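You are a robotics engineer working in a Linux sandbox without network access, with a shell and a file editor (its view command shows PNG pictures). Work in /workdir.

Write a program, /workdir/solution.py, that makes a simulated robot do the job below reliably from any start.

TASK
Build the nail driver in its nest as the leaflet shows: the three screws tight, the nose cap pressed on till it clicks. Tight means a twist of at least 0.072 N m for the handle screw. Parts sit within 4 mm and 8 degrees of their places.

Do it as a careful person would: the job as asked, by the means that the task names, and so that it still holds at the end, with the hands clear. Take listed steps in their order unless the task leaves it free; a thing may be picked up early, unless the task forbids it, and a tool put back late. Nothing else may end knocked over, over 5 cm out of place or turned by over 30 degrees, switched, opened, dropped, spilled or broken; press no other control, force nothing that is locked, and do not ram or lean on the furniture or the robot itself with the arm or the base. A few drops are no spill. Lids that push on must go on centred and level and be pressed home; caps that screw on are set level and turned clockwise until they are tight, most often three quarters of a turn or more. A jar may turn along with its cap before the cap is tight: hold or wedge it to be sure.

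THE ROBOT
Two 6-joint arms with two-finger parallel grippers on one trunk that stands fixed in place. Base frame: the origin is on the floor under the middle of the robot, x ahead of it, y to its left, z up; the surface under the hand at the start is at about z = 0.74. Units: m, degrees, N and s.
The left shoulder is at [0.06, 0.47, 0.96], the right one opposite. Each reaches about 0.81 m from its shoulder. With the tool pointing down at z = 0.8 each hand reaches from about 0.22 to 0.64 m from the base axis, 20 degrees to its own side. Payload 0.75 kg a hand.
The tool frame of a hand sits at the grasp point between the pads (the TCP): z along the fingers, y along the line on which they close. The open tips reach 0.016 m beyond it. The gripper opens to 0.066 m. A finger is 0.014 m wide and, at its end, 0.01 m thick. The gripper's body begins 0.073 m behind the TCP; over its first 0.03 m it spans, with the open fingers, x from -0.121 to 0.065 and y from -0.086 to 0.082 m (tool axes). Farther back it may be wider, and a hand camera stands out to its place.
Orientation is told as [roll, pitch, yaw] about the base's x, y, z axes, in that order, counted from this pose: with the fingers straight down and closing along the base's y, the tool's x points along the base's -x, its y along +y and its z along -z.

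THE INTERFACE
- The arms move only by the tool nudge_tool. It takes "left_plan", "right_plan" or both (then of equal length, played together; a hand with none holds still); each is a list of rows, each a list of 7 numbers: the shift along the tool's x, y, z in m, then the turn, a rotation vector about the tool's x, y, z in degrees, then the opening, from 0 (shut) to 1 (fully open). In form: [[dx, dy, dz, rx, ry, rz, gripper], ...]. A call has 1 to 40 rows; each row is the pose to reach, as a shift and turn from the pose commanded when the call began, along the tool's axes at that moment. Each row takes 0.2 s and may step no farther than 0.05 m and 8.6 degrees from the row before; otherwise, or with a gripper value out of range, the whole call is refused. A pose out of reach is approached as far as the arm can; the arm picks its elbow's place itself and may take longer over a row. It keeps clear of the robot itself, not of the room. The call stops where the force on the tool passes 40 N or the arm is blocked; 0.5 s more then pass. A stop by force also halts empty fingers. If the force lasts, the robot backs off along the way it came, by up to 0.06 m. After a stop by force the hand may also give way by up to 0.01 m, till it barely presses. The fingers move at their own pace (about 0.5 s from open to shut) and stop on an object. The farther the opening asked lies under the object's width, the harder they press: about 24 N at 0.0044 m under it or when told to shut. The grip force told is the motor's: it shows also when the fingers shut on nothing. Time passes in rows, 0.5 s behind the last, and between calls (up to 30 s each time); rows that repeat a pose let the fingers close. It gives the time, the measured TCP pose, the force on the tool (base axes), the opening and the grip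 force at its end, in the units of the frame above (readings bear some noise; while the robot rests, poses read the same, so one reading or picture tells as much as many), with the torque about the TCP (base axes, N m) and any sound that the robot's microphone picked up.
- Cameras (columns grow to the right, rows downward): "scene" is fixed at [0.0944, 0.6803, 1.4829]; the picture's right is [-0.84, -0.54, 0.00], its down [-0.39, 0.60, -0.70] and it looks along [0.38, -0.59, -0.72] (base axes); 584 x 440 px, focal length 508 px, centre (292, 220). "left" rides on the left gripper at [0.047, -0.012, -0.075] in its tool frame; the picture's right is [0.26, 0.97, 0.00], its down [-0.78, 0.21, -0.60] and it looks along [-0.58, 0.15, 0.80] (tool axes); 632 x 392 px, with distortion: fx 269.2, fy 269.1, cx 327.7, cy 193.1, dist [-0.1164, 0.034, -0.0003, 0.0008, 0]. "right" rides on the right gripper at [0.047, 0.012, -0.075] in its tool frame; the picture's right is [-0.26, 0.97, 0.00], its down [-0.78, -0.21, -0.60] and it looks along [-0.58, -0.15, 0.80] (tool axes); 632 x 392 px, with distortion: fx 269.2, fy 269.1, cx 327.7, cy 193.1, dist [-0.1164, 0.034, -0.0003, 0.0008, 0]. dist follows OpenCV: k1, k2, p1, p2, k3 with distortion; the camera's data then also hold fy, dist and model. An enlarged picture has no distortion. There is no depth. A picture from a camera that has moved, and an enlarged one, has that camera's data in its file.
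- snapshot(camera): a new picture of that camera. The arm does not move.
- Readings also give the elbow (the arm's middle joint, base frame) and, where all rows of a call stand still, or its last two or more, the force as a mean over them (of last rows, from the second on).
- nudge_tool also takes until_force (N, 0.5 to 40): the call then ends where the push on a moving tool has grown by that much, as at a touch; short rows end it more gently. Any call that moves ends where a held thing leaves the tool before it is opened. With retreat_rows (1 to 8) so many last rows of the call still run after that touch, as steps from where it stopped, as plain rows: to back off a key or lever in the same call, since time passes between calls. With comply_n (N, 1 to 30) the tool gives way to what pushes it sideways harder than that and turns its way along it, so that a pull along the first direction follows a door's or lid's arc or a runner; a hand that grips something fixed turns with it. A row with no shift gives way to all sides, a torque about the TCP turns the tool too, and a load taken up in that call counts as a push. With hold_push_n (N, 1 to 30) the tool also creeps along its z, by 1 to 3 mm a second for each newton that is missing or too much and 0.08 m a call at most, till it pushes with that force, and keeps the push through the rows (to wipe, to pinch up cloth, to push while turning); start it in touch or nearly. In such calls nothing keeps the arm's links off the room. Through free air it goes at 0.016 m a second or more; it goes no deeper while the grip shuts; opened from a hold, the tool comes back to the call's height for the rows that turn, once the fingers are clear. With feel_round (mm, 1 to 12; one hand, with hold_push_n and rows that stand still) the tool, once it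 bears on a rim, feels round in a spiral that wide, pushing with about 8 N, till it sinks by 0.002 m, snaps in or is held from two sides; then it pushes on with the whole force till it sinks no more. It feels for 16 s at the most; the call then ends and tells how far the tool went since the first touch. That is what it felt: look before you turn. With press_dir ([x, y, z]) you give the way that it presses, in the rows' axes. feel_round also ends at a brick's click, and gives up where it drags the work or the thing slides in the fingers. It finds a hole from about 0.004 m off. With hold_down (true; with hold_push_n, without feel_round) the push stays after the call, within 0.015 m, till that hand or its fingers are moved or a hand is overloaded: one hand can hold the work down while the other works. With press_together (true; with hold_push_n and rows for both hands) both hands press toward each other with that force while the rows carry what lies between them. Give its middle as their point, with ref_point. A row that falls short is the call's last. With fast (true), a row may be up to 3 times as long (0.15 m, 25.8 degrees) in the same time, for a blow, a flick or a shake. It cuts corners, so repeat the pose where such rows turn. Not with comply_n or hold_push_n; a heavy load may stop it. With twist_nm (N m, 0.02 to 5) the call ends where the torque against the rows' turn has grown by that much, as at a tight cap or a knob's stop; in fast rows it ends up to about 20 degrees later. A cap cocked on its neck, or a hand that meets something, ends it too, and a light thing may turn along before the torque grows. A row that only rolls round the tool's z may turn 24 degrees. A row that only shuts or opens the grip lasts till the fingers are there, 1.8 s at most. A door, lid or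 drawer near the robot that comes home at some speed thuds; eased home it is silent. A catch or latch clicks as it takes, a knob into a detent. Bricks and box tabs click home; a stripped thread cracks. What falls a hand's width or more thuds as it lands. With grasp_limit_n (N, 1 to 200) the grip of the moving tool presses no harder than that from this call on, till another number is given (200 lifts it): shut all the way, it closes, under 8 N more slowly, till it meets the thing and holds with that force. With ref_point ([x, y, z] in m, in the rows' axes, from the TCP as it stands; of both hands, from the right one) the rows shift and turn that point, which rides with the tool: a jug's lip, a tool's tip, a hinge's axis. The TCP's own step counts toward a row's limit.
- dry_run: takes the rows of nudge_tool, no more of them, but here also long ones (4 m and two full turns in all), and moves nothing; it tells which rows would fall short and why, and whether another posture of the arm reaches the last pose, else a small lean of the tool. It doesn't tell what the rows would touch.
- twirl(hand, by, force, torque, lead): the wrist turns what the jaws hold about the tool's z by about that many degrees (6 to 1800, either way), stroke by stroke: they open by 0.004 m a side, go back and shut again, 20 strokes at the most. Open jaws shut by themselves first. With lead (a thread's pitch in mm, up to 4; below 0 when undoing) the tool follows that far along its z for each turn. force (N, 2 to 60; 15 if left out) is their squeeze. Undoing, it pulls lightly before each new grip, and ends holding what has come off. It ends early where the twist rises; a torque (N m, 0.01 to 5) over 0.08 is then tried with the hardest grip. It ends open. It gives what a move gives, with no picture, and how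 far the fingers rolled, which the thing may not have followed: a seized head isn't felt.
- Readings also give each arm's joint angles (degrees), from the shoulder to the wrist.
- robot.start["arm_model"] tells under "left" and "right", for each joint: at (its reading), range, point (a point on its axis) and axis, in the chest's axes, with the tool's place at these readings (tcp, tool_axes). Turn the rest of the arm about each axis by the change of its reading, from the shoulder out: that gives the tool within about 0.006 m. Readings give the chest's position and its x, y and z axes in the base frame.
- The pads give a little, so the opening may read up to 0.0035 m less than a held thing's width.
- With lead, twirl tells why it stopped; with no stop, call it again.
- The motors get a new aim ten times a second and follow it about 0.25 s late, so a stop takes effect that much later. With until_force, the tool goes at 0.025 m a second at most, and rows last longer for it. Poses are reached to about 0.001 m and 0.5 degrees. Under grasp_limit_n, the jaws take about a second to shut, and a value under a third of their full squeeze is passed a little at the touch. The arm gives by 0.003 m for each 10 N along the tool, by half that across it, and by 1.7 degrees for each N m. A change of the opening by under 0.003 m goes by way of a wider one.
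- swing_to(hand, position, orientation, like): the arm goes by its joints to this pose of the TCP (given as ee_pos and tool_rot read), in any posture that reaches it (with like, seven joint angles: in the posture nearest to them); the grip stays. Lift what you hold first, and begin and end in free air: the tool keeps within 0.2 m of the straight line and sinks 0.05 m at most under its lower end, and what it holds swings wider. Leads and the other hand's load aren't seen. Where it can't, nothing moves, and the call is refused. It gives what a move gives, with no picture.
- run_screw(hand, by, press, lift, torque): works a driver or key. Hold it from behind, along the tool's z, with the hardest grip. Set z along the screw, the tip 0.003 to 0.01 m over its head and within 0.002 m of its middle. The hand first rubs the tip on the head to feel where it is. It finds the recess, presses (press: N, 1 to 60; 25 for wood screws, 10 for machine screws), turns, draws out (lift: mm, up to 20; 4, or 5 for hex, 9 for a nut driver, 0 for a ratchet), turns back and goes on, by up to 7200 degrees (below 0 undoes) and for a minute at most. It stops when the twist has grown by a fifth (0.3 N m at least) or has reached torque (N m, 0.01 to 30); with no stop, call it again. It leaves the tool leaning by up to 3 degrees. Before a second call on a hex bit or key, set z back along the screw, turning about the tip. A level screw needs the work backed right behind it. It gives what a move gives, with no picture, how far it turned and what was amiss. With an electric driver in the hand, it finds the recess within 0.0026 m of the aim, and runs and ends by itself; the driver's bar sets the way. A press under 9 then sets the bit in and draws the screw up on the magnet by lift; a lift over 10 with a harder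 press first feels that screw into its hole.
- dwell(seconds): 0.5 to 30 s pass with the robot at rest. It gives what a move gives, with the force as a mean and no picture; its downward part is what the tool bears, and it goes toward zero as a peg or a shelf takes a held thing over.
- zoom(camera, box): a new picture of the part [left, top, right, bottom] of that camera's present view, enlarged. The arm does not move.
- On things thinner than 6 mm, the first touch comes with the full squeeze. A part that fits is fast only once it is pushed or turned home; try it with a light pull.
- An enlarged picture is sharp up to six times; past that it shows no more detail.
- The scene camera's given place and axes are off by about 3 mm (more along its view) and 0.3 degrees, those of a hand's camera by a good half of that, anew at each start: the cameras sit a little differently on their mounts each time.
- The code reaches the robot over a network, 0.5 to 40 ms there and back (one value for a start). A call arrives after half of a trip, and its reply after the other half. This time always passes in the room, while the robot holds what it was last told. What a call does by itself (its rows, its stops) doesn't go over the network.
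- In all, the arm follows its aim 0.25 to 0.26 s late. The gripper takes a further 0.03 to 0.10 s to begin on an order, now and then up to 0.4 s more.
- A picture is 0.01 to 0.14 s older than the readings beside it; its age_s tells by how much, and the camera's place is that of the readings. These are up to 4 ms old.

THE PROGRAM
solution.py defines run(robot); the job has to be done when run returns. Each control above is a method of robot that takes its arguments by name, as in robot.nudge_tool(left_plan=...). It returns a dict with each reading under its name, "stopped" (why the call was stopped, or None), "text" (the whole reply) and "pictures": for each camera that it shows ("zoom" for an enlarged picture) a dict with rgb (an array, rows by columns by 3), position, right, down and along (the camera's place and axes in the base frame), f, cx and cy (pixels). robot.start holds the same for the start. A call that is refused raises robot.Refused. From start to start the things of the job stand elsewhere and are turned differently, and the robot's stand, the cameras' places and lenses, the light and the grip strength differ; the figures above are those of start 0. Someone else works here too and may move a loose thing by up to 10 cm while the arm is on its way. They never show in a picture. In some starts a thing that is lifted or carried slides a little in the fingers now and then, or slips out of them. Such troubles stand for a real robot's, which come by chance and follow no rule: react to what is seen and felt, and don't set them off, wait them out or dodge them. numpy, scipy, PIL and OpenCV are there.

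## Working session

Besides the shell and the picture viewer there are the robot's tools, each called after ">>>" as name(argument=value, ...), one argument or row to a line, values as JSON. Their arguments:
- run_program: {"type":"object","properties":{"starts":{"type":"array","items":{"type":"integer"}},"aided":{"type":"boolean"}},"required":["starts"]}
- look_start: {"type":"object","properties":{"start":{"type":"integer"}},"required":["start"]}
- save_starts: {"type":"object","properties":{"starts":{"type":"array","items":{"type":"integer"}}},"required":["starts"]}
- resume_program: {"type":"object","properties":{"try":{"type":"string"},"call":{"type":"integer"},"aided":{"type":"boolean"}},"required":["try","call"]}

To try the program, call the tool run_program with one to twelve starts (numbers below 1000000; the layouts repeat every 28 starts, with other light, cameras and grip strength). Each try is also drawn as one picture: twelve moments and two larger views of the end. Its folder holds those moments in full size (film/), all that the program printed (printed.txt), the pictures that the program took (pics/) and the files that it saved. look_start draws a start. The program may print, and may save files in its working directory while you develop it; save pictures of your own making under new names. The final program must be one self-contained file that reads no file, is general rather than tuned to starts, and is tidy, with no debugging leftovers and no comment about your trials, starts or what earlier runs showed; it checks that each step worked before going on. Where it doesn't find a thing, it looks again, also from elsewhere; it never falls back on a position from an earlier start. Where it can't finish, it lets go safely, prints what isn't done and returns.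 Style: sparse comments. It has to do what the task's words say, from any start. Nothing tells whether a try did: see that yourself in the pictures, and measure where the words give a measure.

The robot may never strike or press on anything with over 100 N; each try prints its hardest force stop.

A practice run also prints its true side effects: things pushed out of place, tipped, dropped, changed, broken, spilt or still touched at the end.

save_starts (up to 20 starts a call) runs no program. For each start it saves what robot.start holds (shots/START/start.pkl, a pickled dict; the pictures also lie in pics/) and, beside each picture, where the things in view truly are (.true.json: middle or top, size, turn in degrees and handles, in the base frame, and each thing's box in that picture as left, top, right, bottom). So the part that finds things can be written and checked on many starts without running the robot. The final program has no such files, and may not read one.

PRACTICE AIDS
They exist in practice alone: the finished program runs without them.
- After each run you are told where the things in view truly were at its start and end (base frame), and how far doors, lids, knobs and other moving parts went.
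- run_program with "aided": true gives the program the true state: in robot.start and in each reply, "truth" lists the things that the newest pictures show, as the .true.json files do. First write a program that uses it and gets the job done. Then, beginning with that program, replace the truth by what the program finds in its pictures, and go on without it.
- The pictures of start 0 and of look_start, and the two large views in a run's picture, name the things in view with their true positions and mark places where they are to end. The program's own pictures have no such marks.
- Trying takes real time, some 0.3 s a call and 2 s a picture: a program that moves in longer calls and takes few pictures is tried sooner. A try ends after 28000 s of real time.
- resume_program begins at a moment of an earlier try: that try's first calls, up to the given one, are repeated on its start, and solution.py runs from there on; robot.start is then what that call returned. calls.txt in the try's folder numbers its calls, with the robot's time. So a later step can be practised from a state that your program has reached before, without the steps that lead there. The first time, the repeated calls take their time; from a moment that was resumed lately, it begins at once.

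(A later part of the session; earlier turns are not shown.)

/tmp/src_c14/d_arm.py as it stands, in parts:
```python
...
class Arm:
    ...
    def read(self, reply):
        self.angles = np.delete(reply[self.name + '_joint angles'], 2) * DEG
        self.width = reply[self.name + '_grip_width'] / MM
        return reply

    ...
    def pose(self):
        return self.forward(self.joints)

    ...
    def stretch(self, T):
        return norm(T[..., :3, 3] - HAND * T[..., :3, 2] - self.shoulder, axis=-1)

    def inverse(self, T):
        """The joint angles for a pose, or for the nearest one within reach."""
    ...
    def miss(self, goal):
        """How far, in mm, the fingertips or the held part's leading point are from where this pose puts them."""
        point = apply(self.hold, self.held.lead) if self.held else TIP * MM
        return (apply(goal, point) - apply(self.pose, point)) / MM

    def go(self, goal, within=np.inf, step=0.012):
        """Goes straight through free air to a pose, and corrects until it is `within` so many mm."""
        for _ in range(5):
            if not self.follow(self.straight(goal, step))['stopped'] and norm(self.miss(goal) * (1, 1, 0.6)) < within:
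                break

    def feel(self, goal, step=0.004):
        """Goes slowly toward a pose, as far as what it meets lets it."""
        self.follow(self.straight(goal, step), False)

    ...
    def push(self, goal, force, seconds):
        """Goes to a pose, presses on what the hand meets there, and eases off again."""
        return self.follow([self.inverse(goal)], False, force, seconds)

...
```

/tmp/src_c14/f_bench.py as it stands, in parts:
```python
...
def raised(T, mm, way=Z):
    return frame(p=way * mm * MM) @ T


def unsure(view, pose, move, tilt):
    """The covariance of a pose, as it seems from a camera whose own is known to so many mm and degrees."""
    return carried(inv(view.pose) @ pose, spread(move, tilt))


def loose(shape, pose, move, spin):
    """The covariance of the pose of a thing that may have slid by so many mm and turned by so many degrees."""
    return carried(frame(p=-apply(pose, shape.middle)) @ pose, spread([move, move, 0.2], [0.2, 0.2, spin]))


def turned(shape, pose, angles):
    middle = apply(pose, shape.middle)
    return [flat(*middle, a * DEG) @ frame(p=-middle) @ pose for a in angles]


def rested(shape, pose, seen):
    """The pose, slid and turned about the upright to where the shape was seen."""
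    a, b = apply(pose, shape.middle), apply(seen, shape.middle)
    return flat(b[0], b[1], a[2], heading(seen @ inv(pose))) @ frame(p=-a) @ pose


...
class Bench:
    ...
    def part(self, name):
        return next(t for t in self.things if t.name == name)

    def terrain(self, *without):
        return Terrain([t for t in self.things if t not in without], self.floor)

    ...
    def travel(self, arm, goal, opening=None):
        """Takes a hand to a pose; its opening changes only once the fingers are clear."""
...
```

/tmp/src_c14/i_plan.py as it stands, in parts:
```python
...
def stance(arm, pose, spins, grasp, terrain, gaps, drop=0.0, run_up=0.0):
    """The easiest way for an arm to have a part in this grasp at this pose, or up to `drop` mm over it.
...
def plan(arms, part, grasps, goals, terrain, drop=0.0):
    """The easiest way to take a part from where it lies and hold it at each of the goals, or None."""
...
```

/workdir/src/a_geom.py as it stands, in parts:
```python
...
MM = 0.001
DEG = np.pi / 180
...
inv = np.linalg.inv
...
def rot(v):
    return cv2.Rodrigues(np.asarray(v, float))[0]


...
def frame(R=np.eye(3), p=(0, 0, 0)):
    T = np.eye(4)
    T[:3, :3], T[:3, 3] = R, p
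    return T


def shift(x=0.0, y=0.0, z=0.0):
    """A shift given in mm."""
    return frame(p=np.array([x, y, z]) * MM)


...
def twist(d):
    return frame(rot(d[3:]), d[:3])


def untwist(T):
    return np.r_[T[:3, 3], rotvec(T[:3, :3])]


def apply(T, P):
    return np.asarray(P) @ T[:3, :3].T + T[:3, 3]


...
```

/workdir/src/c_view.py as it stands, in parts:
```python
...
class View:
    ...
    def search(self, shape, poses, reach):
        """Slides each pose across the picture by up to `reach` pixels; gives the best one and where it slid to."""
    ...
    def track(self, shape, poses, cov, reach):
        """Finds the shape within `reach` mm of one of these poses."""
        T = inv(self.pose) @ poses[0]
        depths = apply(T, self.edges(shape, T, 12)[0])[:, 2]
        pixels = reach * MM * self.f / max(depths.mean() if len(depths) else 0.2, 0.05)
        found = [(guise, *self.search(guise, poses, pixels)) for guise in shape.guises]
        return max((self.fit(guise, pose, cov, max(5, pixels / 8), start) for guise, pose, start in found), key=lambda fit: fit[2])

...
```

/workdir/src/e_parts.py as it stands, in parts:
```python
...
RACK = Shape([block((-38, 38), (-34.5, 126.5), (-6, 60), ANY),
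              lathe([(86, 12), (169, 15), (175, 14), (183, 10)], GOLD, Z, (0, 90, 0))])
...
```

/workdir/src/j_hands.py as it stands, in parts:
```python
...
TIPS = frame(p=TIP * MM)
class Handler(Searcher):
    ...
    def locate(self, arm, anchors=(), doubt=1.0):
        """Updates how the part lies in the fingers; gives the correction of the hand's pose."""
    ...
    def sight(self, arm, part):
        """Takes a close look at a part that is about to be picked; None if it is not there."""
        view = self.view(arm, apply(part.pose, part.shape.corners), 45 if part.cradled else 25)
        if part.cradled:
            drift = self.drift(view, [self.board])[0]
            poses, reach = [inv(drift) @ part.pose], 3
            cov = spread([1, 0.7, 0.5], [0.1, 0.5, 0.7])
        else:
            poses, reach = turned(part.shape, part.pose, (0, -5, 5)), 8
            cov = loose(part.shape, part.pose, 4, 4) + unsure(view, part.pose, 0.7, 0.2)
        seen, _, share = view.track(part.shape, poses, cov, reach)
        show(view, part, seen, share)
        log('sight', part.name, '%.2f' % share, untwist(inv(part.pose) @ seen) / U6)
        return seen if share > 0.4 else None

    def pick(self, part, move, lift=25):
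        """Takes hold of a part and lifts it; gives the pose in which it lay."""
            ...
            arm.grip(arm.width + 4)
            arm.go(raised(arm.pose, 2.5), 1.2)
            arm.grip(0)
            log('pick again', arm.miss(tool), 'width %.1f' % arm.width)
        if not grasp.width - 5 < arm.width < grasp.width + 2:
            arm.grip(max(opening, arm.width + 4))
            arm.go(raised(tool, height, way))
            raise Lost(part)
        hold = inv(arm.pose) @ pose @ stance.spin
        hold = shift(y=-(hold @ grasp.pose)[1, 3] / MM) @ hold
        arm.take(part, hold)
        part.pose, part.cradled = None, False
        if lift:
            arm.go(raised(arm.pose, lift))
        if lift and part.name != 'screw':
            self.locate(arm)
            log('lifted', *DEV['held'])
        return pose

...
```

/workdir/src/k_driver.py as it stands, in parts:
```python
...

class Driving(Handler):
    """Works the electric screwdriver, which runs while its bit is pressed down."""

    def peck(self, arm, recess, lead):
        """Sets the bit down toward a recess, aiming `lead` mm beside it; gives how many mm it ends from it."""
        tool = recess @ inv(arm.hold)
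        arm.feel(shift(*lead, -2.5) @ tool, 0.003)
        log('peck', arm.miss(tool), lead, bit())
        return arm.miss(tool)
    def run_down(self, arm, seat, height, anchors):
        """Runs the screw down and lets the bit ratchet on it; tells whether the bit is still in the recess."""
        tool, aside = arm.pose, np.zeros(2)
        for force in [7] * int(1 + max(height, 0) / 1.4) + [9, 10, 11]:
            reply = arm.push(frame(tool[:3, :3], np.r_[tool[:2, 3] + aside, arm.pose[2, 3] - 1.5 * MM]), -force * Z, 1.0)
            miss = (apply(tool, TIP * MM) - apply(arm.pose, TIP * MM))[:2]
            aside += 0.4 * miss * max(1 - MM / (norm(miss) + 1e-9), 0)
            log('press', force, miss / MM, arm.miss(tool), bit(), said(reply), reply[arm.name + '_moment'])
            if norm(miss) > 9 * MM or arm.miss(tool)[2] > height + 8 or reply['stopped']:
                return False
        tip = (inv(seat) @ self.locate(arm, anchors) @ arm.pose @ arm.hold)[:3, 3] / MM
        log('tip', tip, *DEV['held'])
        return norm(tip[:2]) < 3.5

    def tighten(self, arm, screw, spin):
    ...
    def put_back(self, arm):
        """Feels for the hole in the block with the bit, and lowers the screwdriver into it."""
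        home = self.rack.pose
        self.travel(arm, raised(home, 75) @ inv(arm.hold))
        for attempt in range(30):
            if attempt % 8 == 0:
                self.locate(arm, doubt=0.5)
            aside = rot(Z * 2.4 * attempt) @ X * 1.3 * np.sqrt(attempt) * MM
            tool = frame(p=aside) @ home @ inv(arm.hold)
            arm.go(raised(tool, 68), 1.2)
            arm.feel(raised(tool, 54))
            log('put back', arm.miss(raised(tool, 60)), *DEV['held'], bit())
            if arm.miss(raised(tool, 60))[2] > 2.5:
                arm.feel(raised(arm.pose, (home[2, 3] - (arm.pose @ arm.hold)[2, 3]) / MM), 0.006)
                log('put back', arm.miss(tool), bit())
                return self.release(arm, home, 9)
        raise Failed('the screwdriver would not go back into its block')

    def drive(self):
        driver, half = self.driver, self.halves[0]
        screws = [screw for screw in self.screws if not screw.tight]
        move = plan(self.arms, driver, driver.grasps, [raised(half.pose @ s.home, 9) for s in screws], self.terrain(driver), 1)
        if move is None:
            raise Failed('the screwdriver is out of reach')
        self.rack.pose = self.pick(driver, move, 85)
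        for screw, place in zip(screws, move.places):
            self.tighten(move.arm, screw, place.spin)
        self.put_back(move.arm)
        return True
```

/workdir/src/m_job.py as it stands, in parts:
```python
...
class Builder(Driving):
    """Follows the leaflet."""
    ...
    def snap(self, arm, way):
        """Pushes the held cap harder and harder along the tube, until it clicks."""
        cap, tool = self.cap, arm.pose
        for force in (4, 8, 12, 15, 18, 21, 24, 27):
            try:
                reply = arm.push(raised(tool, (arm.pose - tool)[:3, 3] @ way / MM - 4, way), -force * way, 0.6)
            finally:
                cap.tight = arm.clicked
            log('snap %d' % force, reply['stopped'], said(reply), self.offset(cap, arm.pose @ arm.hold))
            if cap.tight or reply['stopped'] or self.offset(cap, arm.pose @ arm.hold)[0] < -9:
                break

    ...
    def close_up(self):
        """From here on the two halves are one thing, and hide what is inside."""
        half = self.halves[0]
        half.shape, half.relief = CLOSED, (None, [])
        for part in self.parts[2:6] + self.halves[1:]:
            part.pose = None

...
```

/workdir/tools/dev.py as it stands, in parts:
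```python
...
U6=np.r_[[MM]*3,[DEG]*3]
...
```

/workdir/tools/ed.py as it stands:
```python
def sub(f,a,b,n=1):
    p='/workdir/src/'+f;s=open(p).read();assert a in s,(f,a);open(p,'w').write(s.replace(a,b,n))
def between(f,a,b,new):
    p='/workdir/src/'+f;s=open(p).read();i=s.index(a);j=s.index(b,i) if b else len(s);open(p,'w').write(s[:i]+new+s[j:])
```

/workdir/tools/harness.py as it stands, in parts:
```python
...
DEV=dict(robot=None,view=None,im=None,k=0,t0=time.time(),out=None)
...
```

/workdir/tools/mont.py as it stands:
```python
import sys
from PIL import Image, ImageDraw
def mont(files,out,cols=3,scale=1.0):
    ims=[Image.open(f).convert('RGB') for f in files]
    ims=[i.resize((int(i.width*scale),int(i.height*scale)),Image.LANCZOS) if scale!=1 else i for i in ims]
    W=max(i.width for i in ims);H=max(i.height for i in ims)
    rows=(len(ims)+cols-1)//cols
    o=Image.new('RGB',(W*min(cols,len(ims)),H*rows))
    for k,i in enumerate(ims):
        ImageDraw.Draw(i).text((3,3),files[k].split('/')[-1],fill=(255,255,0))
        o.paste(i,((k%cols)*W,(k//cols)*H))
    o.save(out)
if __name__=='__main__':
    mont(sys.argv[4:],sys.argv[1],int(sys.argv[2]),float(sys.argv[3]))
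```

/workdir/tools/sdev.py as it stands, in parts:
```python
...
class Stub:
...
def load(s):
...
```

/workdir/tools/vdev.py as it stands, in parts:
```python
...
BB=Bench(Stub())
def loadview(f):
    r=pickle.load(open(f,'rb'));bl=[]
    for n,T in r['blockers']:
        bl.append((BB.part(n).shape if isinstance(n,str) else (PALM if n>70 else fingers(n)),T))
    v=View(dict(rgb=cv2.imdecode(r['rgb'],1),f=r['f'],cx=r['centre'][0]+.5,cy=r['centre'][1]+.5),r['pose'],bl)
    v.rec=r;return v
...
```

```bash
cd /workdir; cat /tmp/f21.py | head -20; cat > /tmp/p5.py <<'E'
exec(open('/workdir/tools/dev.py').read().split('def draw')[0])
import re
log=lambda *a:0
class R: start=pickle.load(open('/workdir/shots/0/start.pkl','rb'))
for d in sorted(glob.glob('/workdir/runs/04[1-4]_*')):
    try: st=pickle.load(open(d+'/state_driver.pkl','rb'));L=open(d+'/log.txt').read().split('CHECKPOINT driver')[1]
    except Exception: continue
    pb=[l for l in L.split('\n') if 'put back' in l and 'B[' in l and '] [0' in l]
    if not pb or L.count('sight driver')>1: continue
    B=Builder(R)
    for t,e in zip(B.things,st['things']): t.__dict__.update(e)
    for a,e in zip(B.arms,st['arms']): a.__dict__.update({k:v for k,v in e.items() if k!='held'})
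    B.close_up()
    half=B.halves[0];m=plan(B.arms,B.driver,B.driver.grasps,[raised(half.pose@s.home,9) for s in B.screws if not s.tight],B.terrain(B.driver),1)
    num=lambda s:np.array(s.split(),float)
    dl=num(re.search(r'lifted \[.*?\] \[(.*?)\]',L)[1])*U6;sg=re.search(r'sight driver (\S+) \[(.*?)\]',L)
    T=m.pick.tool;mouth=apply(B.driver.pose,np.array([0,0,.06]))
    moved=apply(T@TIPS@twist(dl)@inv(TIPS)@inv(T),mouth)-mouth
    Bs=[num(re.search(r'B\[(.*?)\]',l)[1]) for l in pb]
    print(d[-12:],m.arm.name,'sight',sg[1],num(sg[2])[[0,1,5]],'predicted',(moved[:2]/MM).round(1),'needed',Bs[-1]-Bs[0],len(pb),'first miss',re.search(r'back \[(.*?)\]',pb[0])[1])
E
python3 /tmp/p5.py
```

```text
exec(open('/workdir/tools/sdev.py').read())
H={};exec(open('/workdir/tools/harness.py').read().split('def begin')[0].split('def restore')[0].split('class Abort')[0],globals())
def rest(f):
    B=Builder(Stub());st=pickle.load(open(f,'rb'))
    for t,d in zip(B.things,st['things']): t.__dict__.update(d)
    for a,d in zip(B.arms,st['arms']): a.__dict__.update({k:v for k,v in d.items() if k!='held'})
    B.__dict__.update(st['B']);return B
if __name__=='__main__':
    B=rest('/workdir/runs/039_start161/state_ram_spring.pkl');p=B.spring;goal=B.halves[0].pose@p.home@shift(3);T=B.terrain(p)
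    print(p.middle,goal[:3,3],[ (s.middle.round(3)) for s in B.screws])
    for least,arm,g in ranked(B.arms,p,p.grasps,p.pose,[goal])[:14]:
        a=stance(arm,p.pose,p.spins,g,T,(6,3),0);b=stance(arm,goal,p.plays,g,T,(3,),20)
        print('%.1f'%least,arm.name,(g.pose[:3,2]).round(2),(g.pose[:3,3]/MM).round(0),a and round(a.cost,1),b and (round(b.cost,1),round(b.lift,1)))
041_start178 right sight 0.85 [-1.21  0.88  0.36] predicted [ 0.9 -0.1] needed [0. 0.] 1 first miss  0.24 -0.18  7.03
041_start179 right sight 0.92 [-2.68  0.61 -0.27] predicted [0.2 0.7] needed [0. 0.] 1 first miss  0.6  -1.57  6.  
041_start187 right sight 0.86 [-0.65  0.72  0.57] predicted [1.  0.6] needed [0. 0.] 1 first miss -0.01 -1.29  5.8 
041_start194 right sight 0.90 [-1.16  0.74  0.43] predicted [0.7 0.1] needed [0. 0.] 1 first miss -0.95  0.17  2.85
042_start196 right sight 0.92 [-0.43 -0.11  0.21] predicted [ 1.  -0.3] needed [-7. -5.] 8 first miss -7.47 -5.36 -3.16
042_start200 right sight 0.90 [-2.3  -0.47 -0.31] predicted [-0.4  0.6] needed [0. 0.] 1 first miss  0.97 -0.58  5.6 
042_start204 right sight 0.86 [ 0.48 -0.87  0.21] predicted [0.1 0.2] needed [0. 0.] 1 first miss  0.34 -1.39  6.7 
042_start205 right sight 0.84 [-3.36  0.88  0.46] predicted [ 0.6 -0. ] needed [0. 0.] 1 first miss -2.27 -1.56  4.06
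042_start208 right sight 0.91 [-0.16 -0.01  0.3 ] predicted [0.5 0.3] needed [0. 0.] 1 first miss  0.38 -0.86  4.98
042_start212 right sight 0.62 [-2.03  2.04  0.36] predicted [1.5 0.4] needed [-7. -6.] 3 first miss -6.71 -7.5  -5.13
043_start226 right sight 0.84 [-2.38 -0.53 -0.43] predicted [0.7 0.2] needed [-7. -5.] 2 first miss -6.67 -6.25 -2.08
043_start229 right sight 0.86 [-2.04  1.1   0.22] predicted [0.2 0.9] needed [0. 0.] 1 first miss -0.4   0.1   5.43
043_start238 right sight 0.89 [-1.51  0.6   0.78] predicted [0.7 0.6] needed [0. 0.] 1 first miss -0.12  0.59  5.36
043_start239 right sight 0.53 [-6.24 -0.78  6.87] predicted [ 3.8 -1.7] needed [ 2. -4.] 6 first miss -0.83 -3.03 -4.62
043_start241 right sight 0.89 [-0.82  1.01  0.28] predicted [0.6 0.2] needed [0. 0.] 1 first miss -0.02 -1.5   4.9 
043_start242 right sight 0.88 [-0.39  1.71  0.37] predicted [-0.   0.6] needed [0. 0.] 1 first miss 0.59 0.29 6.56
043_start245 right sight 0.52 [-2.7  -1.09 -6.68] predicted [ 1.9 -2.7] needed [-4. -6.] 8 first miss -5.84 -3.16 -3.77
043_start246 right sight 0.63 [-0.93  0.02  1.01] predicted [ 0.9 -0.9] needed [0. 0.] 1 first miss -0.42 -0.73  5.34
043_start247 right sight 0.91 [-0.57 -0.05 -0.04] predicted [0.6 0.1] needed [0. 0.] 1 first miss -1.04  0.18  3.82
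043_start251 right sight 0.91 [1.12 0.65 0.19] predicted [1.4 0.2] needed [0. 0.] 1 first miss  0.38 -0.47  4.47
044_start226 right sight 0.80 [-1.87 -0.27 -0.35] predicted [-0.7  0.7] needed [-8. -3.] 2 first miss -7.06 -3.48 -1.19
044_start238 right sight 0.89 [-1.85  1.19  0.82] predicted [0.5 0.1] needed [0. 0.] 1 first miss -0.3  -0.54  4.96
044_start251 right sight 0.88 [-0.49  0.67  0.52] predicted [0.9 0.1] needed [0. 0.] 1 first miss  0.28 -0.85  7.2 
```

```bash
cd /workdir; ls runs/043_start239/v059[4-6]*.jpg runs/043_start245/v081[2-4]*.jpg; python3 tools/mont.py /tmp/m.png 2 1 runs/043_start239/v0595*.jpg runs/043_start245/v0813*.jpg; cat tools/vdev.py; cat src/c_view.py
```

```text
runs/043_start239/v0595_192.jpg
runs/043_start245/v0813_244.jpg
exec(open('/workdir/tools/sdev.py').read())
BB=Bench(Stub())
def loadview(f):
    r=pickle.load(open(f,'rb'));bl=[]
    for n,T in r['blockers']:
        bl.append((BB.part(n).shape if isinstance(n,str) else (PALM if n>70 else fingers(n)),T))
    v=View(dict(rgb=cv2.imdecode(r['rgb'],1),f=r['f'],cx=r['centre'][0]+.5,cy=r['centre'][1]+.5),r['pose'],bl)
    v.rec=r;return v
def rawview(f):
    j=json.load(open(f.replace('.png','.json')));j=j.get('camera',j) if isinstance(j.get('camera'),dict) else j
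    p=dict(j,rgb=cv2.imread(f)[...,::-1].copy());return View(p,campose(p))

# ---------------------------------------------------------------- pictures

def agreement(fall, looks):
    """How well the falls of log RGB (points, colours, rows, columns) across edge points agree with their looks."""
    shown = np.einsum('ncvu,nc->nvu', fall, np.float32(looks[:, :3]))
    shown, plain = shown / (abs(shown) + 0.08), looks[:, 3] > 0
    contrast = np.sqrt(np.einsum('ncvu,ncvu->nvu', fall[plain], fall[plain]))
    shown[plain] += contrast / (contrast + 0.16) * (1 - np.maximum(shown[plain], 0))
    return shown


class View:
    """An undistorted picture, the camera's believed pose and what is known to block its sight."""

    def __init__(self, picture, pose, blockers=()):
        self.rgb = np.ascontiguousarray(picture['rgb'])
        self.f, self.centre = picture['f'], np.array([picture['cx'], picture['cy']]) - 0.5
        self.size = np.array(self.rgb.shape[1::-1])
        self.pose = pose
        self.blockers = []
        for shape, T in blockers:
            uv = self.project(apply(T, shape.corners))
            self.blockers.append((shape, inv(T) @ pose, uv.min(axis=0) - 5, uv.max(axis=0) + 5))

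    @property
    @lru_cache(6)
    def soft(self):
        return cv2.GaussianBlur(self.rgb.astype(np.float32), (0, 0), 0.7) + 10

    def pixels(self, P):
        """Pixels of points given in the camera's frame."""
        return self.centre + self.f * P[..., :2] / np.maximum(P[..., 2:], 1e-3)

    def project(self, P):
        return self.pixels(apply(inv(self.pose), P))

    def sample(self, pixels):
        pixels = np.float32(pixels)
        return cv2.remap(self.soft, pixels[..., 0], pixels[..., 1], cv2.INTER_LINEAR, borderMode=cv2.BORDER_REPLICATE)

    def free(self, P, subject=None):
        """Which points of the camera's frame are in the picture and not hidden by anything but the subject."""
        uv = self.pixels(P)
        ok = (P[:, 2] > 0.02) & (uv > 2).all(axis=1) & (uv < self.size - 3).all(axis=1)
        for shape, back, low, high in self.blockers:
            behind = ok & (uv > low).all(axis=1) & (uv < high).all(axis=1)
            if shape is not subject and behind.any():
                nearer = P[behind] - 5 * MM * unit(P[behind])
                ok[behind] = ~shape.hides(back[:3, 3], apply(back, nearer), 0.7 * MM)
        return ok

    def edges(self, shape, T, gap=5):
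        """Edge points of the shape at T (camera's frame), their pixels, outward normals and looks."""
        step, rows = gap * np.clip(apply(T, shape.corners)[:, 2].mean(), 0.07, 3) / self.f, []
        for member, M in shape.members:
            line = member.edges(T @ M, step)
            line = line[self.free(apply(T @ M, line[:, :3]), member)]
            rows.append(np.c_[apply(M, line[:, :3]), line[:, 3:6] @ M[:3, :3].T, line[:, 6:]])
        rows = np.vstack(rows)
        uv = self.pixels(apply(T, rows[:, :3]))
        along = unit(self.pixels(apply(T, rows[:, :3] + 1e-4 * rows[:, 3:6])) - uv)
        return rows[:, :3], uv, np.c_[-along[:, 1], along[:, 0]], rows[:, 6:]

    def strength(self, uv, normals, looks, offsets):
        """How well an edge shows at each offset along each normal."""
        at = uv[:, None] + offsets[..., None] * normals[:, None]
        inner, outer = self.sample(at - normals[:, None]), self.sample(at + normals[:, None])
        fall, light = np.log(inner / outer), (inner + outer).sum(axis=2)
        shown, plain = np.einsum('nkc,nc->nk', fall, looks[:, :3]), looks[:, 3:]
        shown = np.where((shown.max(axis=1, keepdims=True) < 0.09) & (plain > 0), plain * norm(fall, axis=2), shown)
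        return shown * light / light.mean(axis=1, keepdims=True)

    def fit(self, shape, pose, cov, reach=8, start=None):
        """Fits the shape's edges, with `pose` and `cov` as the prior.

        Gives the pose, its covariance and the share of the edges that were found.
        """
        prior, weight = inv(self.pose) @ pose, inv(cov)
        T = prior if start is None else inv(self.pose) @ start
        for wide in np.geomspace(reach, 2.5, 6):
            P, uv, normals, looks = self.edges(shape, T)
            if len(P) < 8:
                return pose, cov, 0.0
            offsets = np.arange(-np.ceil(wide) - 1, np.ceil(wide) + 1.1, 0.5)
            s = self.strength(uv, normals, looks, offsets)
            before, peak, after = s[:, :-2], s[:, 1:-1], s[:, 2:]
            merit = np.sqrt(np.maximum(peak, 0)) * (peak >= before) * (peak > after)
            pick = np.arange(len(P)), np.argmax(merit * np.exp(-(offsets[1:-1] / wide) ** 2), axis=1)
            bend = np.maximum(2 * peak[pick] - before[pick] - after[pick], 1e-6)
            found = offsets[1:-1][pick[1]] + np.clip(0.25 * (after[pick] - before[pick]) / bend, -.5, .5)
            trust = np.clip((merit[pick] ** 2 - 0.02) / 0.08, 0, 1)
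            goal = uv + found[:, None] * normals
            for _ in range(4):
                seen = apply(T, P)
                miss = np.sum((goal - self.pixels(seen)) * normals, axis=1)
                slope = np.c_[normals, -np.sum(normals * seen[:, :2], axis=1) / seen[:, 2]] * self.f / seen[:, 2:]
                slope = slope @ T[:3, :3]
                J = np.c_[slope, np.cross(P, slope)]
                w = trust / (1 + (miss / (0.3 * wide)) ** 2) ** 2 / max(2.0, len(P) / 60)
                info = weight + J.T @ (w[:, None] * J)
                T = T @ twist(np.linalg.solve(info, J.T @ (w * miss) - weight @ untwist(inv(prior) @ T)))
        return self.pose @ T, inv(info), float(np.mean(trust * (abs(miss) < 1.3)))

    def search(self, shape, poses, reach):
        """Slides each pose across the picture by up to `reach` pixels; gives the best one and where it slid to."""
        blur = max(1.0, reach / 14)
        n = int(reach / blur)
        corners = np.clip(self.project(np.vstack([apply(T, shape.corners) for T in poses])), 0, self.size)
        near = 1 - 0.1 * np.sum((np.mgrid[-n:n + 1, -n:n + 1] / max(n, 1)) ** 2, axis=0)
        low = np.int32(np.clip(corners.min(axis=0) - reach - 4, 0, self.size - 8 * blur))
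        high = np.int32(np.clip(corners.max(axis=0) + reach + 4, low + 8 * blur, self.size))
        crop = self.soft[low[1]:high[1], low[0]:high[0]]
        small = cv2.GaussianBlur(np.log(cv2.resize(crop, None, fx=1 / blur, fy=1 / blur, interpolation=cv2.INTER_AREA)), (0, 0), 0.8)
        slopes = np.array([cv2.split(cv2.Sobel(small, -1, *d, ksize=1, scale=-0.5)) for d in ((1, 0), (0, 1))])
        slopes = np.pad(slopes, [(0, 0)] * 2 + [(n + 1, n + 2)] * 2)
        windows = np.lib.stride_tricks.sliding_window_view(slopes, (2 * n + 1,) * 2, (2, 3))
        results, gap = [], max(2.5 * blur, np.ptp(corners, axis=0).max() / 50)
        for pose in poses:
            T = inv(self.pose) @ pose
            P, uv, normals, looks = self.edges(shape, T, gap)
            u, v = (np.int32((uv - low + 0.5) / blur) + 1).T
            fall = np.einsum('dcnvu,nd->ncvu', windows[:, :, v, u], np.float32(normals))
            score = agreement(fall, looks).sum(axis=0) * near
            v, u = np.unravel_index(np.argmax(score), score.shape)
            T[:2, 3] += np.array([u - n, v - n]) * blur * (apply(T, P)[:, 2].mean() if len(P) else 0) / self.f
            results.append((score.max() / (len(uv) + 10), pose, self.pose @ T))
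        return max(results, key=lambda r: r[0])[1:]

    def sees(self, shape, pose):
        """The share of the shape's edges that are in sight."""
        T = inv(self.pose) @ pose
        if not self.free(apply(T, shape.corners), shape).any():
            return 0.0
        rows = shape.edges(T, np.ptp(shape.corners) / 20)
        return self.free(apply(T, rows[:, :3]), shape).sum() / max(len(rows), 1)

    def track(self, shape, poses, cov, reach):
        """Finds the shape within `reach` mm of one of these poses."""
        T = inv(self.pose) @ poses[0]
        depths = apply(T, self.edges(shape, T, 12)[0])[:, 2]
        pixels = reach * MM * self.f / max(depths.mean() if len(depths) else 0.2, 0.05)
        found = [(guise, *self.search(guise, poses, pixels)) for guise in shape.guises]
        return max((self.fit(guise, pose, cov, max(5, pixels / 8), start) for guise, pose, start in found), key=lambda fit: fit[2])

    def covered(self, solids):
        """The pixels that (solid, pose before the camera) pairs cover."""
        mask = np.zeros(self.rgb.shape[:2], np.float32)
        for solid, T in solids:
            seen = apply(T, solid.corners)
            if seen[:, 2].max() > 0.02:
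                seen[:, 2] = np.maximum(seen[:, 2], 0.01)
                cv2.fillConvexPoly(mask, cv2.convexHull(np.int32(self.pixels(seen))), 1)
        return mask

    def clear(self):
        """The pixels that show nothing known, bare surfaces aside."""
        known = [(solid, inv(back)) for shape, back, _, _ in self.blockers for solid in shape.solids[shape.surfaces:]]
        return np.uint8(1 - cv2.dilate(self.covered(known), np.ones((7, 7))))
```

View /tmp/m.png

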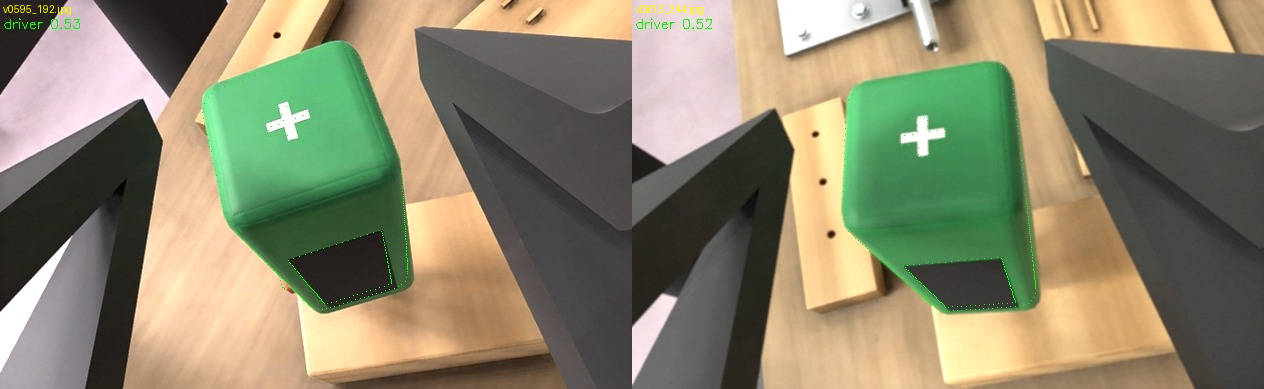

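```bash
cd /workdir; cat > /tmp/p6.py <<'E'
exec(open('/workdir/tools/vdev.py').read())
import re
log=lambda *a:0
for d in sorted(glob.glob('/workdir/runs/04[2-4]_*')):
    try: st=pickle.load(open(d+'/state_driver.pkl','rb'));L=open(d+'/log.txt').read().split('CHECKPOINT driver')[1]
    except Exception: continue
    m=re.search(r'(\d+) \d+s sight driver (\S+)',L)
    B=Builder(Stub())
    for t,e in zip(B.things,st['things']): t.__dict__.update(e)
    for a,e in zip(B.arms,st['arms']): a.__dict__.update({k:v for k,v in e.items() if k!='held'})
    v=loadview(sorted(glob.glob(d+'/v%04d_*.pkl'%int(m[1])))[0]);p=B.driver;v.blockers=[b for b in v.blockers if b[0] is not BB.driver.shape]
    out=[]
    for tilt in (0.2,1.5):
        seen,_,share=v.track(p.shape,turned(p.shape,p.pose,(0,-5,5)),loose(p.shape,p.pose,4,4)+unsure(v,p.pose,.7,tilt),8)
        out.append('%.2f %s'%(share,(untwist(inv(p.pose@shift(z=150))@seen@shift(z=150))/U6).round(1)))
    B.close_up();half=B.halves[0];mv=plan(B.arms,p,p.grasps,[raised(half.pose@s.home,9) for s in B.screws if not s.tight],B.terrain(p),1)
    a=mv.arm;T=raised(mv.pick.tool,60)
    print(d[-3:],*out,'q',(a.inverse(T)/DEG).round(0),'dq',((a.inverse(raised(T,-14))-a.inverse(T))/DEG).round(1),'%.2f'%a.stretch(T),'PB',L.count('put back'))
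E
python3 /tmp/p6.py
```

```text
196 0.92 [-0.3 -1.  -0.1  0.3  0.   0.2] 0.92 [-0.3 -0.9 -0.1  0.4  0.   0.1] q [-10.  15. 112.  62.  77.  55.] dq [ 0.   1.7  0.8  0.5 -1.1 -2.2] 0.39 PB 9
197 0.88 [ 0.  -0.1  0.3  0.5 -0.1  0.2] 0.88 [ 0.  -0.   0.3  0.6 -0.2  0.1] q [-19.  18. 107.  64.  74.  58.] dq [ 0.   1.6  0.8  0.6 -1.  -2.2] 0.41 PB 0
200 0.90 [-1.9 -0.8 -0.5  0.1  0.2 -0.3] 0.89 [-1.9 -0.8 -0.3  0.2  0.2 -0.3] q [-17.   2. 130.  68.  69.  52.] dq [ 0.   2.1  0.9  1.1 -1.1 -3. ] 0.31 PB 2
204 0.86 [ 0.6 -1.9  0.5  0.4  0.   0.2] 0.87 [ 0.6 -1.8  0.5  0.5  0.   0.1] q [ -7.  21. 101.  57.  85.  55.] dq [ 0.   1.5  0.8  0.2 -1.2 -1.9] 0.43 PB 2
205 0.84 [-2.6 -0.6  0.6  0.6  0.3  0.5] 0.86 [-2.6 -0.4  0.8  0.7  0.4  0.2] q [-21.  11. 118.  62.  77.  53.] dq [ 0.   1.8  0.8  0.6 -1.2 -2.3] 0.36 PB 2
208 0.91 [-0.2 -1.1  0.3  0.4 -0.   0.3] 0.91 [-0.2 -1.   0.3  0.5 -0.   0.2] q [ -8.   4. 127.  68.  70.  53.] dq [ 0.   2.   0.9  1.  -1.1 -2.8] 0.32 PB 2
212 0.62 [-1.4  0.8  0.1  0.5  0.2  0.4] 0.75 [-1.3  1.2  0.3  1.   0.3 -0.3] q [  4.  13. 116.  68.  69.  57.] dq [ 0.   1.7  0.8  0.9 -0.9 -2.5] 0.37 PB 4
226 0.84 [-2.  -1.1  0.1  0.2  0.2 -0.4] 0.87 [-1.9 -1.1  0.1  0.3  0.3 -0.6] q [-26.   8. 122.  58.  82.  48.] dq [ 0.   1.9  0.8  0.4 -1.4 -2.3] 0.35 PB 3
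229 0.86 [-1.9  0.6 -0.6  0.2  0.   0.2] 0.86 [-1.9  0.7 -0.5  0.2  0.1  0.1] q [-16.  31.  85.  49. 100.  51.] dq [ 0.   1.2  0.8 -0.3 -1.3 -1.6] 0.48 PB 2
238 0.89 [-1.4 -0.5  0.6  0.4  0.   0.8] 0.89 [-1.4 -0.4  0.5  0.5  0.1  0.6] q [-21.  29.  89.  51.  97.  52.] dq [ 0.   1.3  0.8 -0.2 -1.3 -1.6] 0.47 PB 2
239 0.53 [-5.8 -1.6  0.4  0.3  0.2  6.9] 0.50 [-7.4 -2.8  2.1 -0.5  1.6  7.5] q [ -2.  46.  58.  49. 112.  58.] dq [ 0.   0.9  1.  -0.6 -1.3 -1.6] 0.56 PB 7
241 0.89 [-0.5 -0.2  0.9  0.5  0.1  0.3] 0.89 [-0.5 -0.1  1.1  0.6  0.2  0.1] q [-11.  25.  96.  61.  80.  61.] dq [ 0.   1.4  0.8  0.4 -1.  -1.9] 0.45 PB 2
242 0.88 [0.1 0.6 1.1 0.4 0.2 0.4] 0.88 [0.1 0.7 1.2 0.5 0.3 0.2] q [-13.  27.  93.  49.  98.  50.] dq [ 0.   1.3  0.8 -0.2 -1.4 -1.6] 0.46 PB 2
245 0.52 [-2.8 -1.2  0.5  0.  -0.  -6.7] 0.55 [-3.6 -1.9  1.8 -0.9  1.  -5.6] q [ -1.  17. 109.  67.  70.  59.] dq [ 0.   1.6  0.8  0.8 -0.9 -2.3] 0.40 PB 9
246 0.63 [-0.5 -0.8  0.3  0.3  0.1  1. ] 0.75 [-0.1 -0.3  1.   0.8  0.9  0.2] q [ -3.  -2. 135.  79.  56.  55.] dq [ 0.   2.3  0.9  2.2 -0.5 -3.8] 0.28 PB 2
247 0.91 [-0.4 -1.2 -0.1  0.4  0.1 -0. ] 0.93 [-0.4 -1.1 -0.3  0.5  0.  -0.1] q [-14.   9. 120.  64.  73.  53.] dq [ 0.   1.8  0.8  0.7 -1.1 -2.5] 0.35 PB 2
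251 0.91 [ 1.5 -0.4  0.8  0.4  0.1  0.2] 0.90 [ 1.5 -0.3  0.8  0.4  0.2  0.1] q [-21.  36.  75.  55.  95.  61.] dq [ 0.   1.1  0.8 -0.1 -1.1 -1.6] 0.51 PB 2
226 0.80 [-1.7 -0.7 -0.1  0.2  0.  -0.4] 0.83 [-1.6 -0.7 -0.1  0.2  0.3 -0.4] q [-26.   8. 122.  57.  82.  48.] dq [ 0.   1.9  0.8  0.4 -1.4 -2.3] 0.34 PB 3
238 0.89 [-1.6  0.3  0.8  0.3  0.1  0.8] 0.89 [-1.6  0.4  0.8  0.4  0.2  0.7] q [-21.  29.  89.  51.  97.  52.] dq [ 0.   1.3  0.8 -0.2 -1.3 -1.6] 0.47 PB 2
251 0.88 [-0.2 -0.3  0.9  0.4  0.1  0.5] 0.88 [-0.1 -0.2  0.9  0.5  0.2  0.3] q [-21.  37.  75.  55.  95.  61.] dq [ 0.   1.1  0.8 -0.1 -1.1 -1.6] 0.51 PB 2
```

```bash
cd /workdir; sed -i 's/for tilt in (0.2,1.5):/for mv,tilt,angs in ((.7,0.2,(0,)),(2.5,0.6,(0,-5,5)),(2.5,1.5,(0,)),(5,2,(0,))):/; s/(0,-5,5)),loose/angs),loose/; s/unsure(v,p.pose,.7,tilt)/unsure(v,p.pose,mv,tilt)/; s/^    B.close_up().*$//; s/^    a=mv.arm.*$//; s/^    print(d.*$/    print(d[-3:],*out)/' /tmp/p6.py; sed -i "s#runs/04\[2-4\]_\*#runs/04[2-3]_start2[134][23569]#" /tmp/p6.py; python3 /tmp/p6.py
```

```text
212 0.62 [-1.4  0.8  0.1  0.5  0.2  0.4] 0.90 [-1.1  1.2  2.9  1.2 -0.1 -0.2] 0.90 [-1.1  1.2  2.9  1.2 -0.1 -0.3] 0.91 [-1.1  1.3  3.   1.2 -0.1 -0.3]
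239 0.54 [-4.1 -0.2  0.1  0.3  0.2  5.8] 0.87 [-4.6 -0.5  1.1  1.3 -0.9  6.3] 0.88 [-4.5 -0.5  1.1  1.4 -1.1  6.2] 0.88 [-4.5 -0.4  1.1  1.4 -1.2  6.1]
242 0.88 [0.1 0.6 1.1 0.4 0.2 0.4] 0.93 [0.2 0.8 1.9 0.5 0.2 0.1] 0.93 [0.2 0.8 1.9 0.5 0.2 0. ] 0.93 [0.2 0.8 1.9 0.5 0.2 0. ]
245 0.58 [-1.8 -0.6  0.2  0.3 -0.  -4.6] 0.85 [-1.7 -0.2  0.6  1.  -0.8 -7.9] 0.81 [-1.5 -0.1  1.3  0.9 -0.9 -7.3] 0.89 [-1.7 -0.2  0.7  1.  -1.1 -7.9]
246 0.63 [-0.5 -0.8  0.3  0.3  0.1  1. ] 0.92 [ 0.  -0.4  3.5  0.9  0.4  0.2] 0.92 [ 0.  -0.3  3.6  1.   0.4  0.2] 0.92 [ 0.  -0.3  3.7  1.   0.4  0.2]
```

```bash
cd /workdir; cp -r src /tmp/src_c15; cat tools/ed.py; cat > /tmp/e1.py <<'E'
exec(open('/workdir/tools/ed.py').read())
sub('k_driver.py','''        for force in [7] * int(1 + max(height, 0) / 1.4) + [9, 10, 11]:
            reply = arm.push(frame(tool[:3, :3], np.r_[tool[:2, 3] + aside, arm.pose[2, 3] - 1.5 * MM]), -force * Z, 1.0)
''','''        for force, seconds in RUNNING[:int(height / 1.4)] + SEATING:
            reply = arm.push(frame(tool[:3, :3], np.r_[tool[:2, 3] + aside, arm.pose[2, 3] - 1.5 * MM]), -force * Z, seconds)
''')
sub('k_driver.py','height + 8 or','height + 10 or')
sub('k_driver.py','''class Driving(Handler):''','''# Presses as (N, s). The harder the press, the more twist the bit carries before it slips.
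RUNNING, SEATING = [(7, 1), (9, 1), (11, 1)], [(12, 1), (12, 1), (12, 0.4), (12, 0.4)]


class Driving(Handler):''')
between('k_driver.py','        home = self.rack.pose\n','            log(\'put back\', arm.miss(raised','''        home, lead = self.rack.pose, np.zeros(3)
        self.travel(arm, raised(home, 75) @ inv(arm.hold))
        for attempt in range(40):
            if attempt % 8 == 0:
                self.locate(arm, doubt=0.5)
            aside = rot(Z * 2.4 * attempt) @ X * 1.3 * np.sqrt(attempt) * MM
            tool = frame(p=aside) @ home @ inv(arm.hold)
            arm.go(raised(tool, 68), 1.2)
            arm.feel(shift(*lead[:2], 54) @ tool)
            lead = 0.4 * arm.miss(tool)
''')
sub('k_driver.py','''        self.rack.pose = self.pick(driver, move, 85)
        for screw, place in zip(screws, move.places):
            self.tighten(move.arm, screw, place.spin)
        self.put_back(move.arm)
        return True''','''        self.rack.pose = rested(RACK, self.rack.pose, self.pick(driver, move, 85))
        for screw, place in zip(screws, move.places):
            slid = move.grasp.pose[2, 3] - inv(move.arm.hold)[2, 3]
            log('slid %.1f' % (slid / MM))
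            if slid < 11 * MM:
                self.tighten(move.arm, screw, place.spin)
        self.put_back(move.arm)
        return all(screw.tight for screw in screws)''')
sub('j_hands.py','''            cov = loose(part.shape, part.pose, 4, 4) + unsure(view, part.pose, 0.7, 0.2)
''','''            cov = loose(part.shape, part.pose, 4, 4) + unsure(view, part.pose, *(2.5, 0.6) if part is self.driver else (0.7, 0.2))
''')
sub('j_hands.py','''        hold = inv(arm.pose) @ pose @ stance.spin
        hold = shift''','''        hand = arm.pose
        hold = inv(hand) @ pose @ stance.spin
        hold = shift''')
sub('j_hands.py','''            log('lifted', *DEV['held'])
        return pose''','''            log('lifted', *DEV['held'])
        return hand @ arm.hold''')
sub('m_job.py',"if cap.tight or reply['stopped'] or self.offset","if cap.tight or arm.adrift or self.offset")
E
python3 /tmp/e1.py; sed -n '/def put_back/,$p' src/k_driver.py; grep -n "log(\|show(\|DEV\|checkpoint\|merits" src/[a-y]_*.py | grep -v "^[^:]*:[0-9]*: *\(log\|show\|checkpoint\)(" | grep -v "np.log" | cut -c1-220
```

```text
def sub(f,a,b,n=1):
    p='/workdir/src/'+f;s=open(p).read();assert a in s,(f,a);open(p,'w').write(s.replace(a,b,n))
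def between(f,a,b,new):
    p='/workdir/src/'+f;s=open(p).read();i=s.index(a);j=s.index(b,i) if b else len(s);open(p,'w').write(s[:i]+new+s[j:])
    def put_back(self, arm):
        """Feels for the hole in the block with the bit, and lowers the screwdriver into it."""
        home, lead = self.rack.pose, np.zeros(3)
        self.travel(arm, raised(home, 75) @ inv(arm.hold))
        for attempt in range(40):
            if attempt % 8 == 0:
                self.locate(arm, doubt=0.5)
            aside = rot(Z * 2.4 * attempt) @ X * 1.3 * np.sqrt(attempt) * MM
            tool = frame(p=aside) @ home @ inv(arm.hold)
            arm.go(raised(tool, 68), 1.2)
            arm.feel(shift(*lead[:2], 54) @ tool)
            lead = 0.4 * arm.miss(tool)
            log('put back', arm.miss(raised(tool, 60)), *DEV['held'], bit())
            if arm.miss(raised(tool, 60))[2] > 2.5:
                arm.feel(raised(arm.pose, (home[2, 3] - (arm.pose @ arm.hold)[2, 3]) / MM), 0.006)
                log('put back', arm.miss(tool), bit())
                return self.release(arm, home, 9)
        raise Failed('the screwdriver would not go back into its block')

    def drive(self):
        driver, half = self.driver, self.halves[0]
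        screws = [screw for screw in self.screws if not screw.tight]
        move = plan(self.arms, driver, driver.grasps, [raised(half.pose @ s.home, 9) for s in screws], self.terrain(driver), 1)
        if move is None:
            raise Failed('the screwdriver is out of reach')
        self.rack.pose = rested(RACK, self.rack.pose, self.pick(driver, move, 85))
        for screw, place in zip(screws, move.places):
            slid = move.grasp.pose[2, 3] - inv(move.arm.hold)[2, 3]
            log('slid %.1f' % (slid / MM))
            if slid < 11 * MM:
                self.tighten(move.arm, screw, place.spin)
        self.put_back(move.arm)
        return all(screw.tight for screw in screws)
src/g_survey.py:75:        self.merits = merit[peaks][order]
src/g_survey.py:145:        self.merits = [f[0] for f in found]
src/g_survey.py:195:            for xy, merit in zip(self.spots(images, heights, 0.8 * np.sqrt(np.prod(sides)), count), self.merits):
src/g_survey.py:200:        self.merits = [g[0] for g in groups]
src/h_search.py:125:        for v in survey.views if found[1] is not None else (): show(v, part, found[1], found[0])
src/j_hands.py:66:        if self.watcher: show(side, part, inv(side_drift) @ true, shares[1])
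src/j_hands.py:67:        DEV['held'] = np.array(shares), untwist(inv(hand @ TIPS) @ pose @ inv(arm.hold) @ TIPS) / U6
src/j_hands.py:148:        if self.watcher: show(self.view(self.watcher, apply(pose, part.shape.corners), 35), part, pose, arm.width)
src/j_hands.py:223:        for v, d, s in zip(views, drifts, shares): show(v, part, inv(d[0]) @ pose, s)
src/m_job.py:252:            if DEV.get('short') and part in self.parts[2:7]:
src/m_job.py:259:        if DEV.get('inner'): return
src/m_job.py:261:            if k and DEV.get('short'):
```

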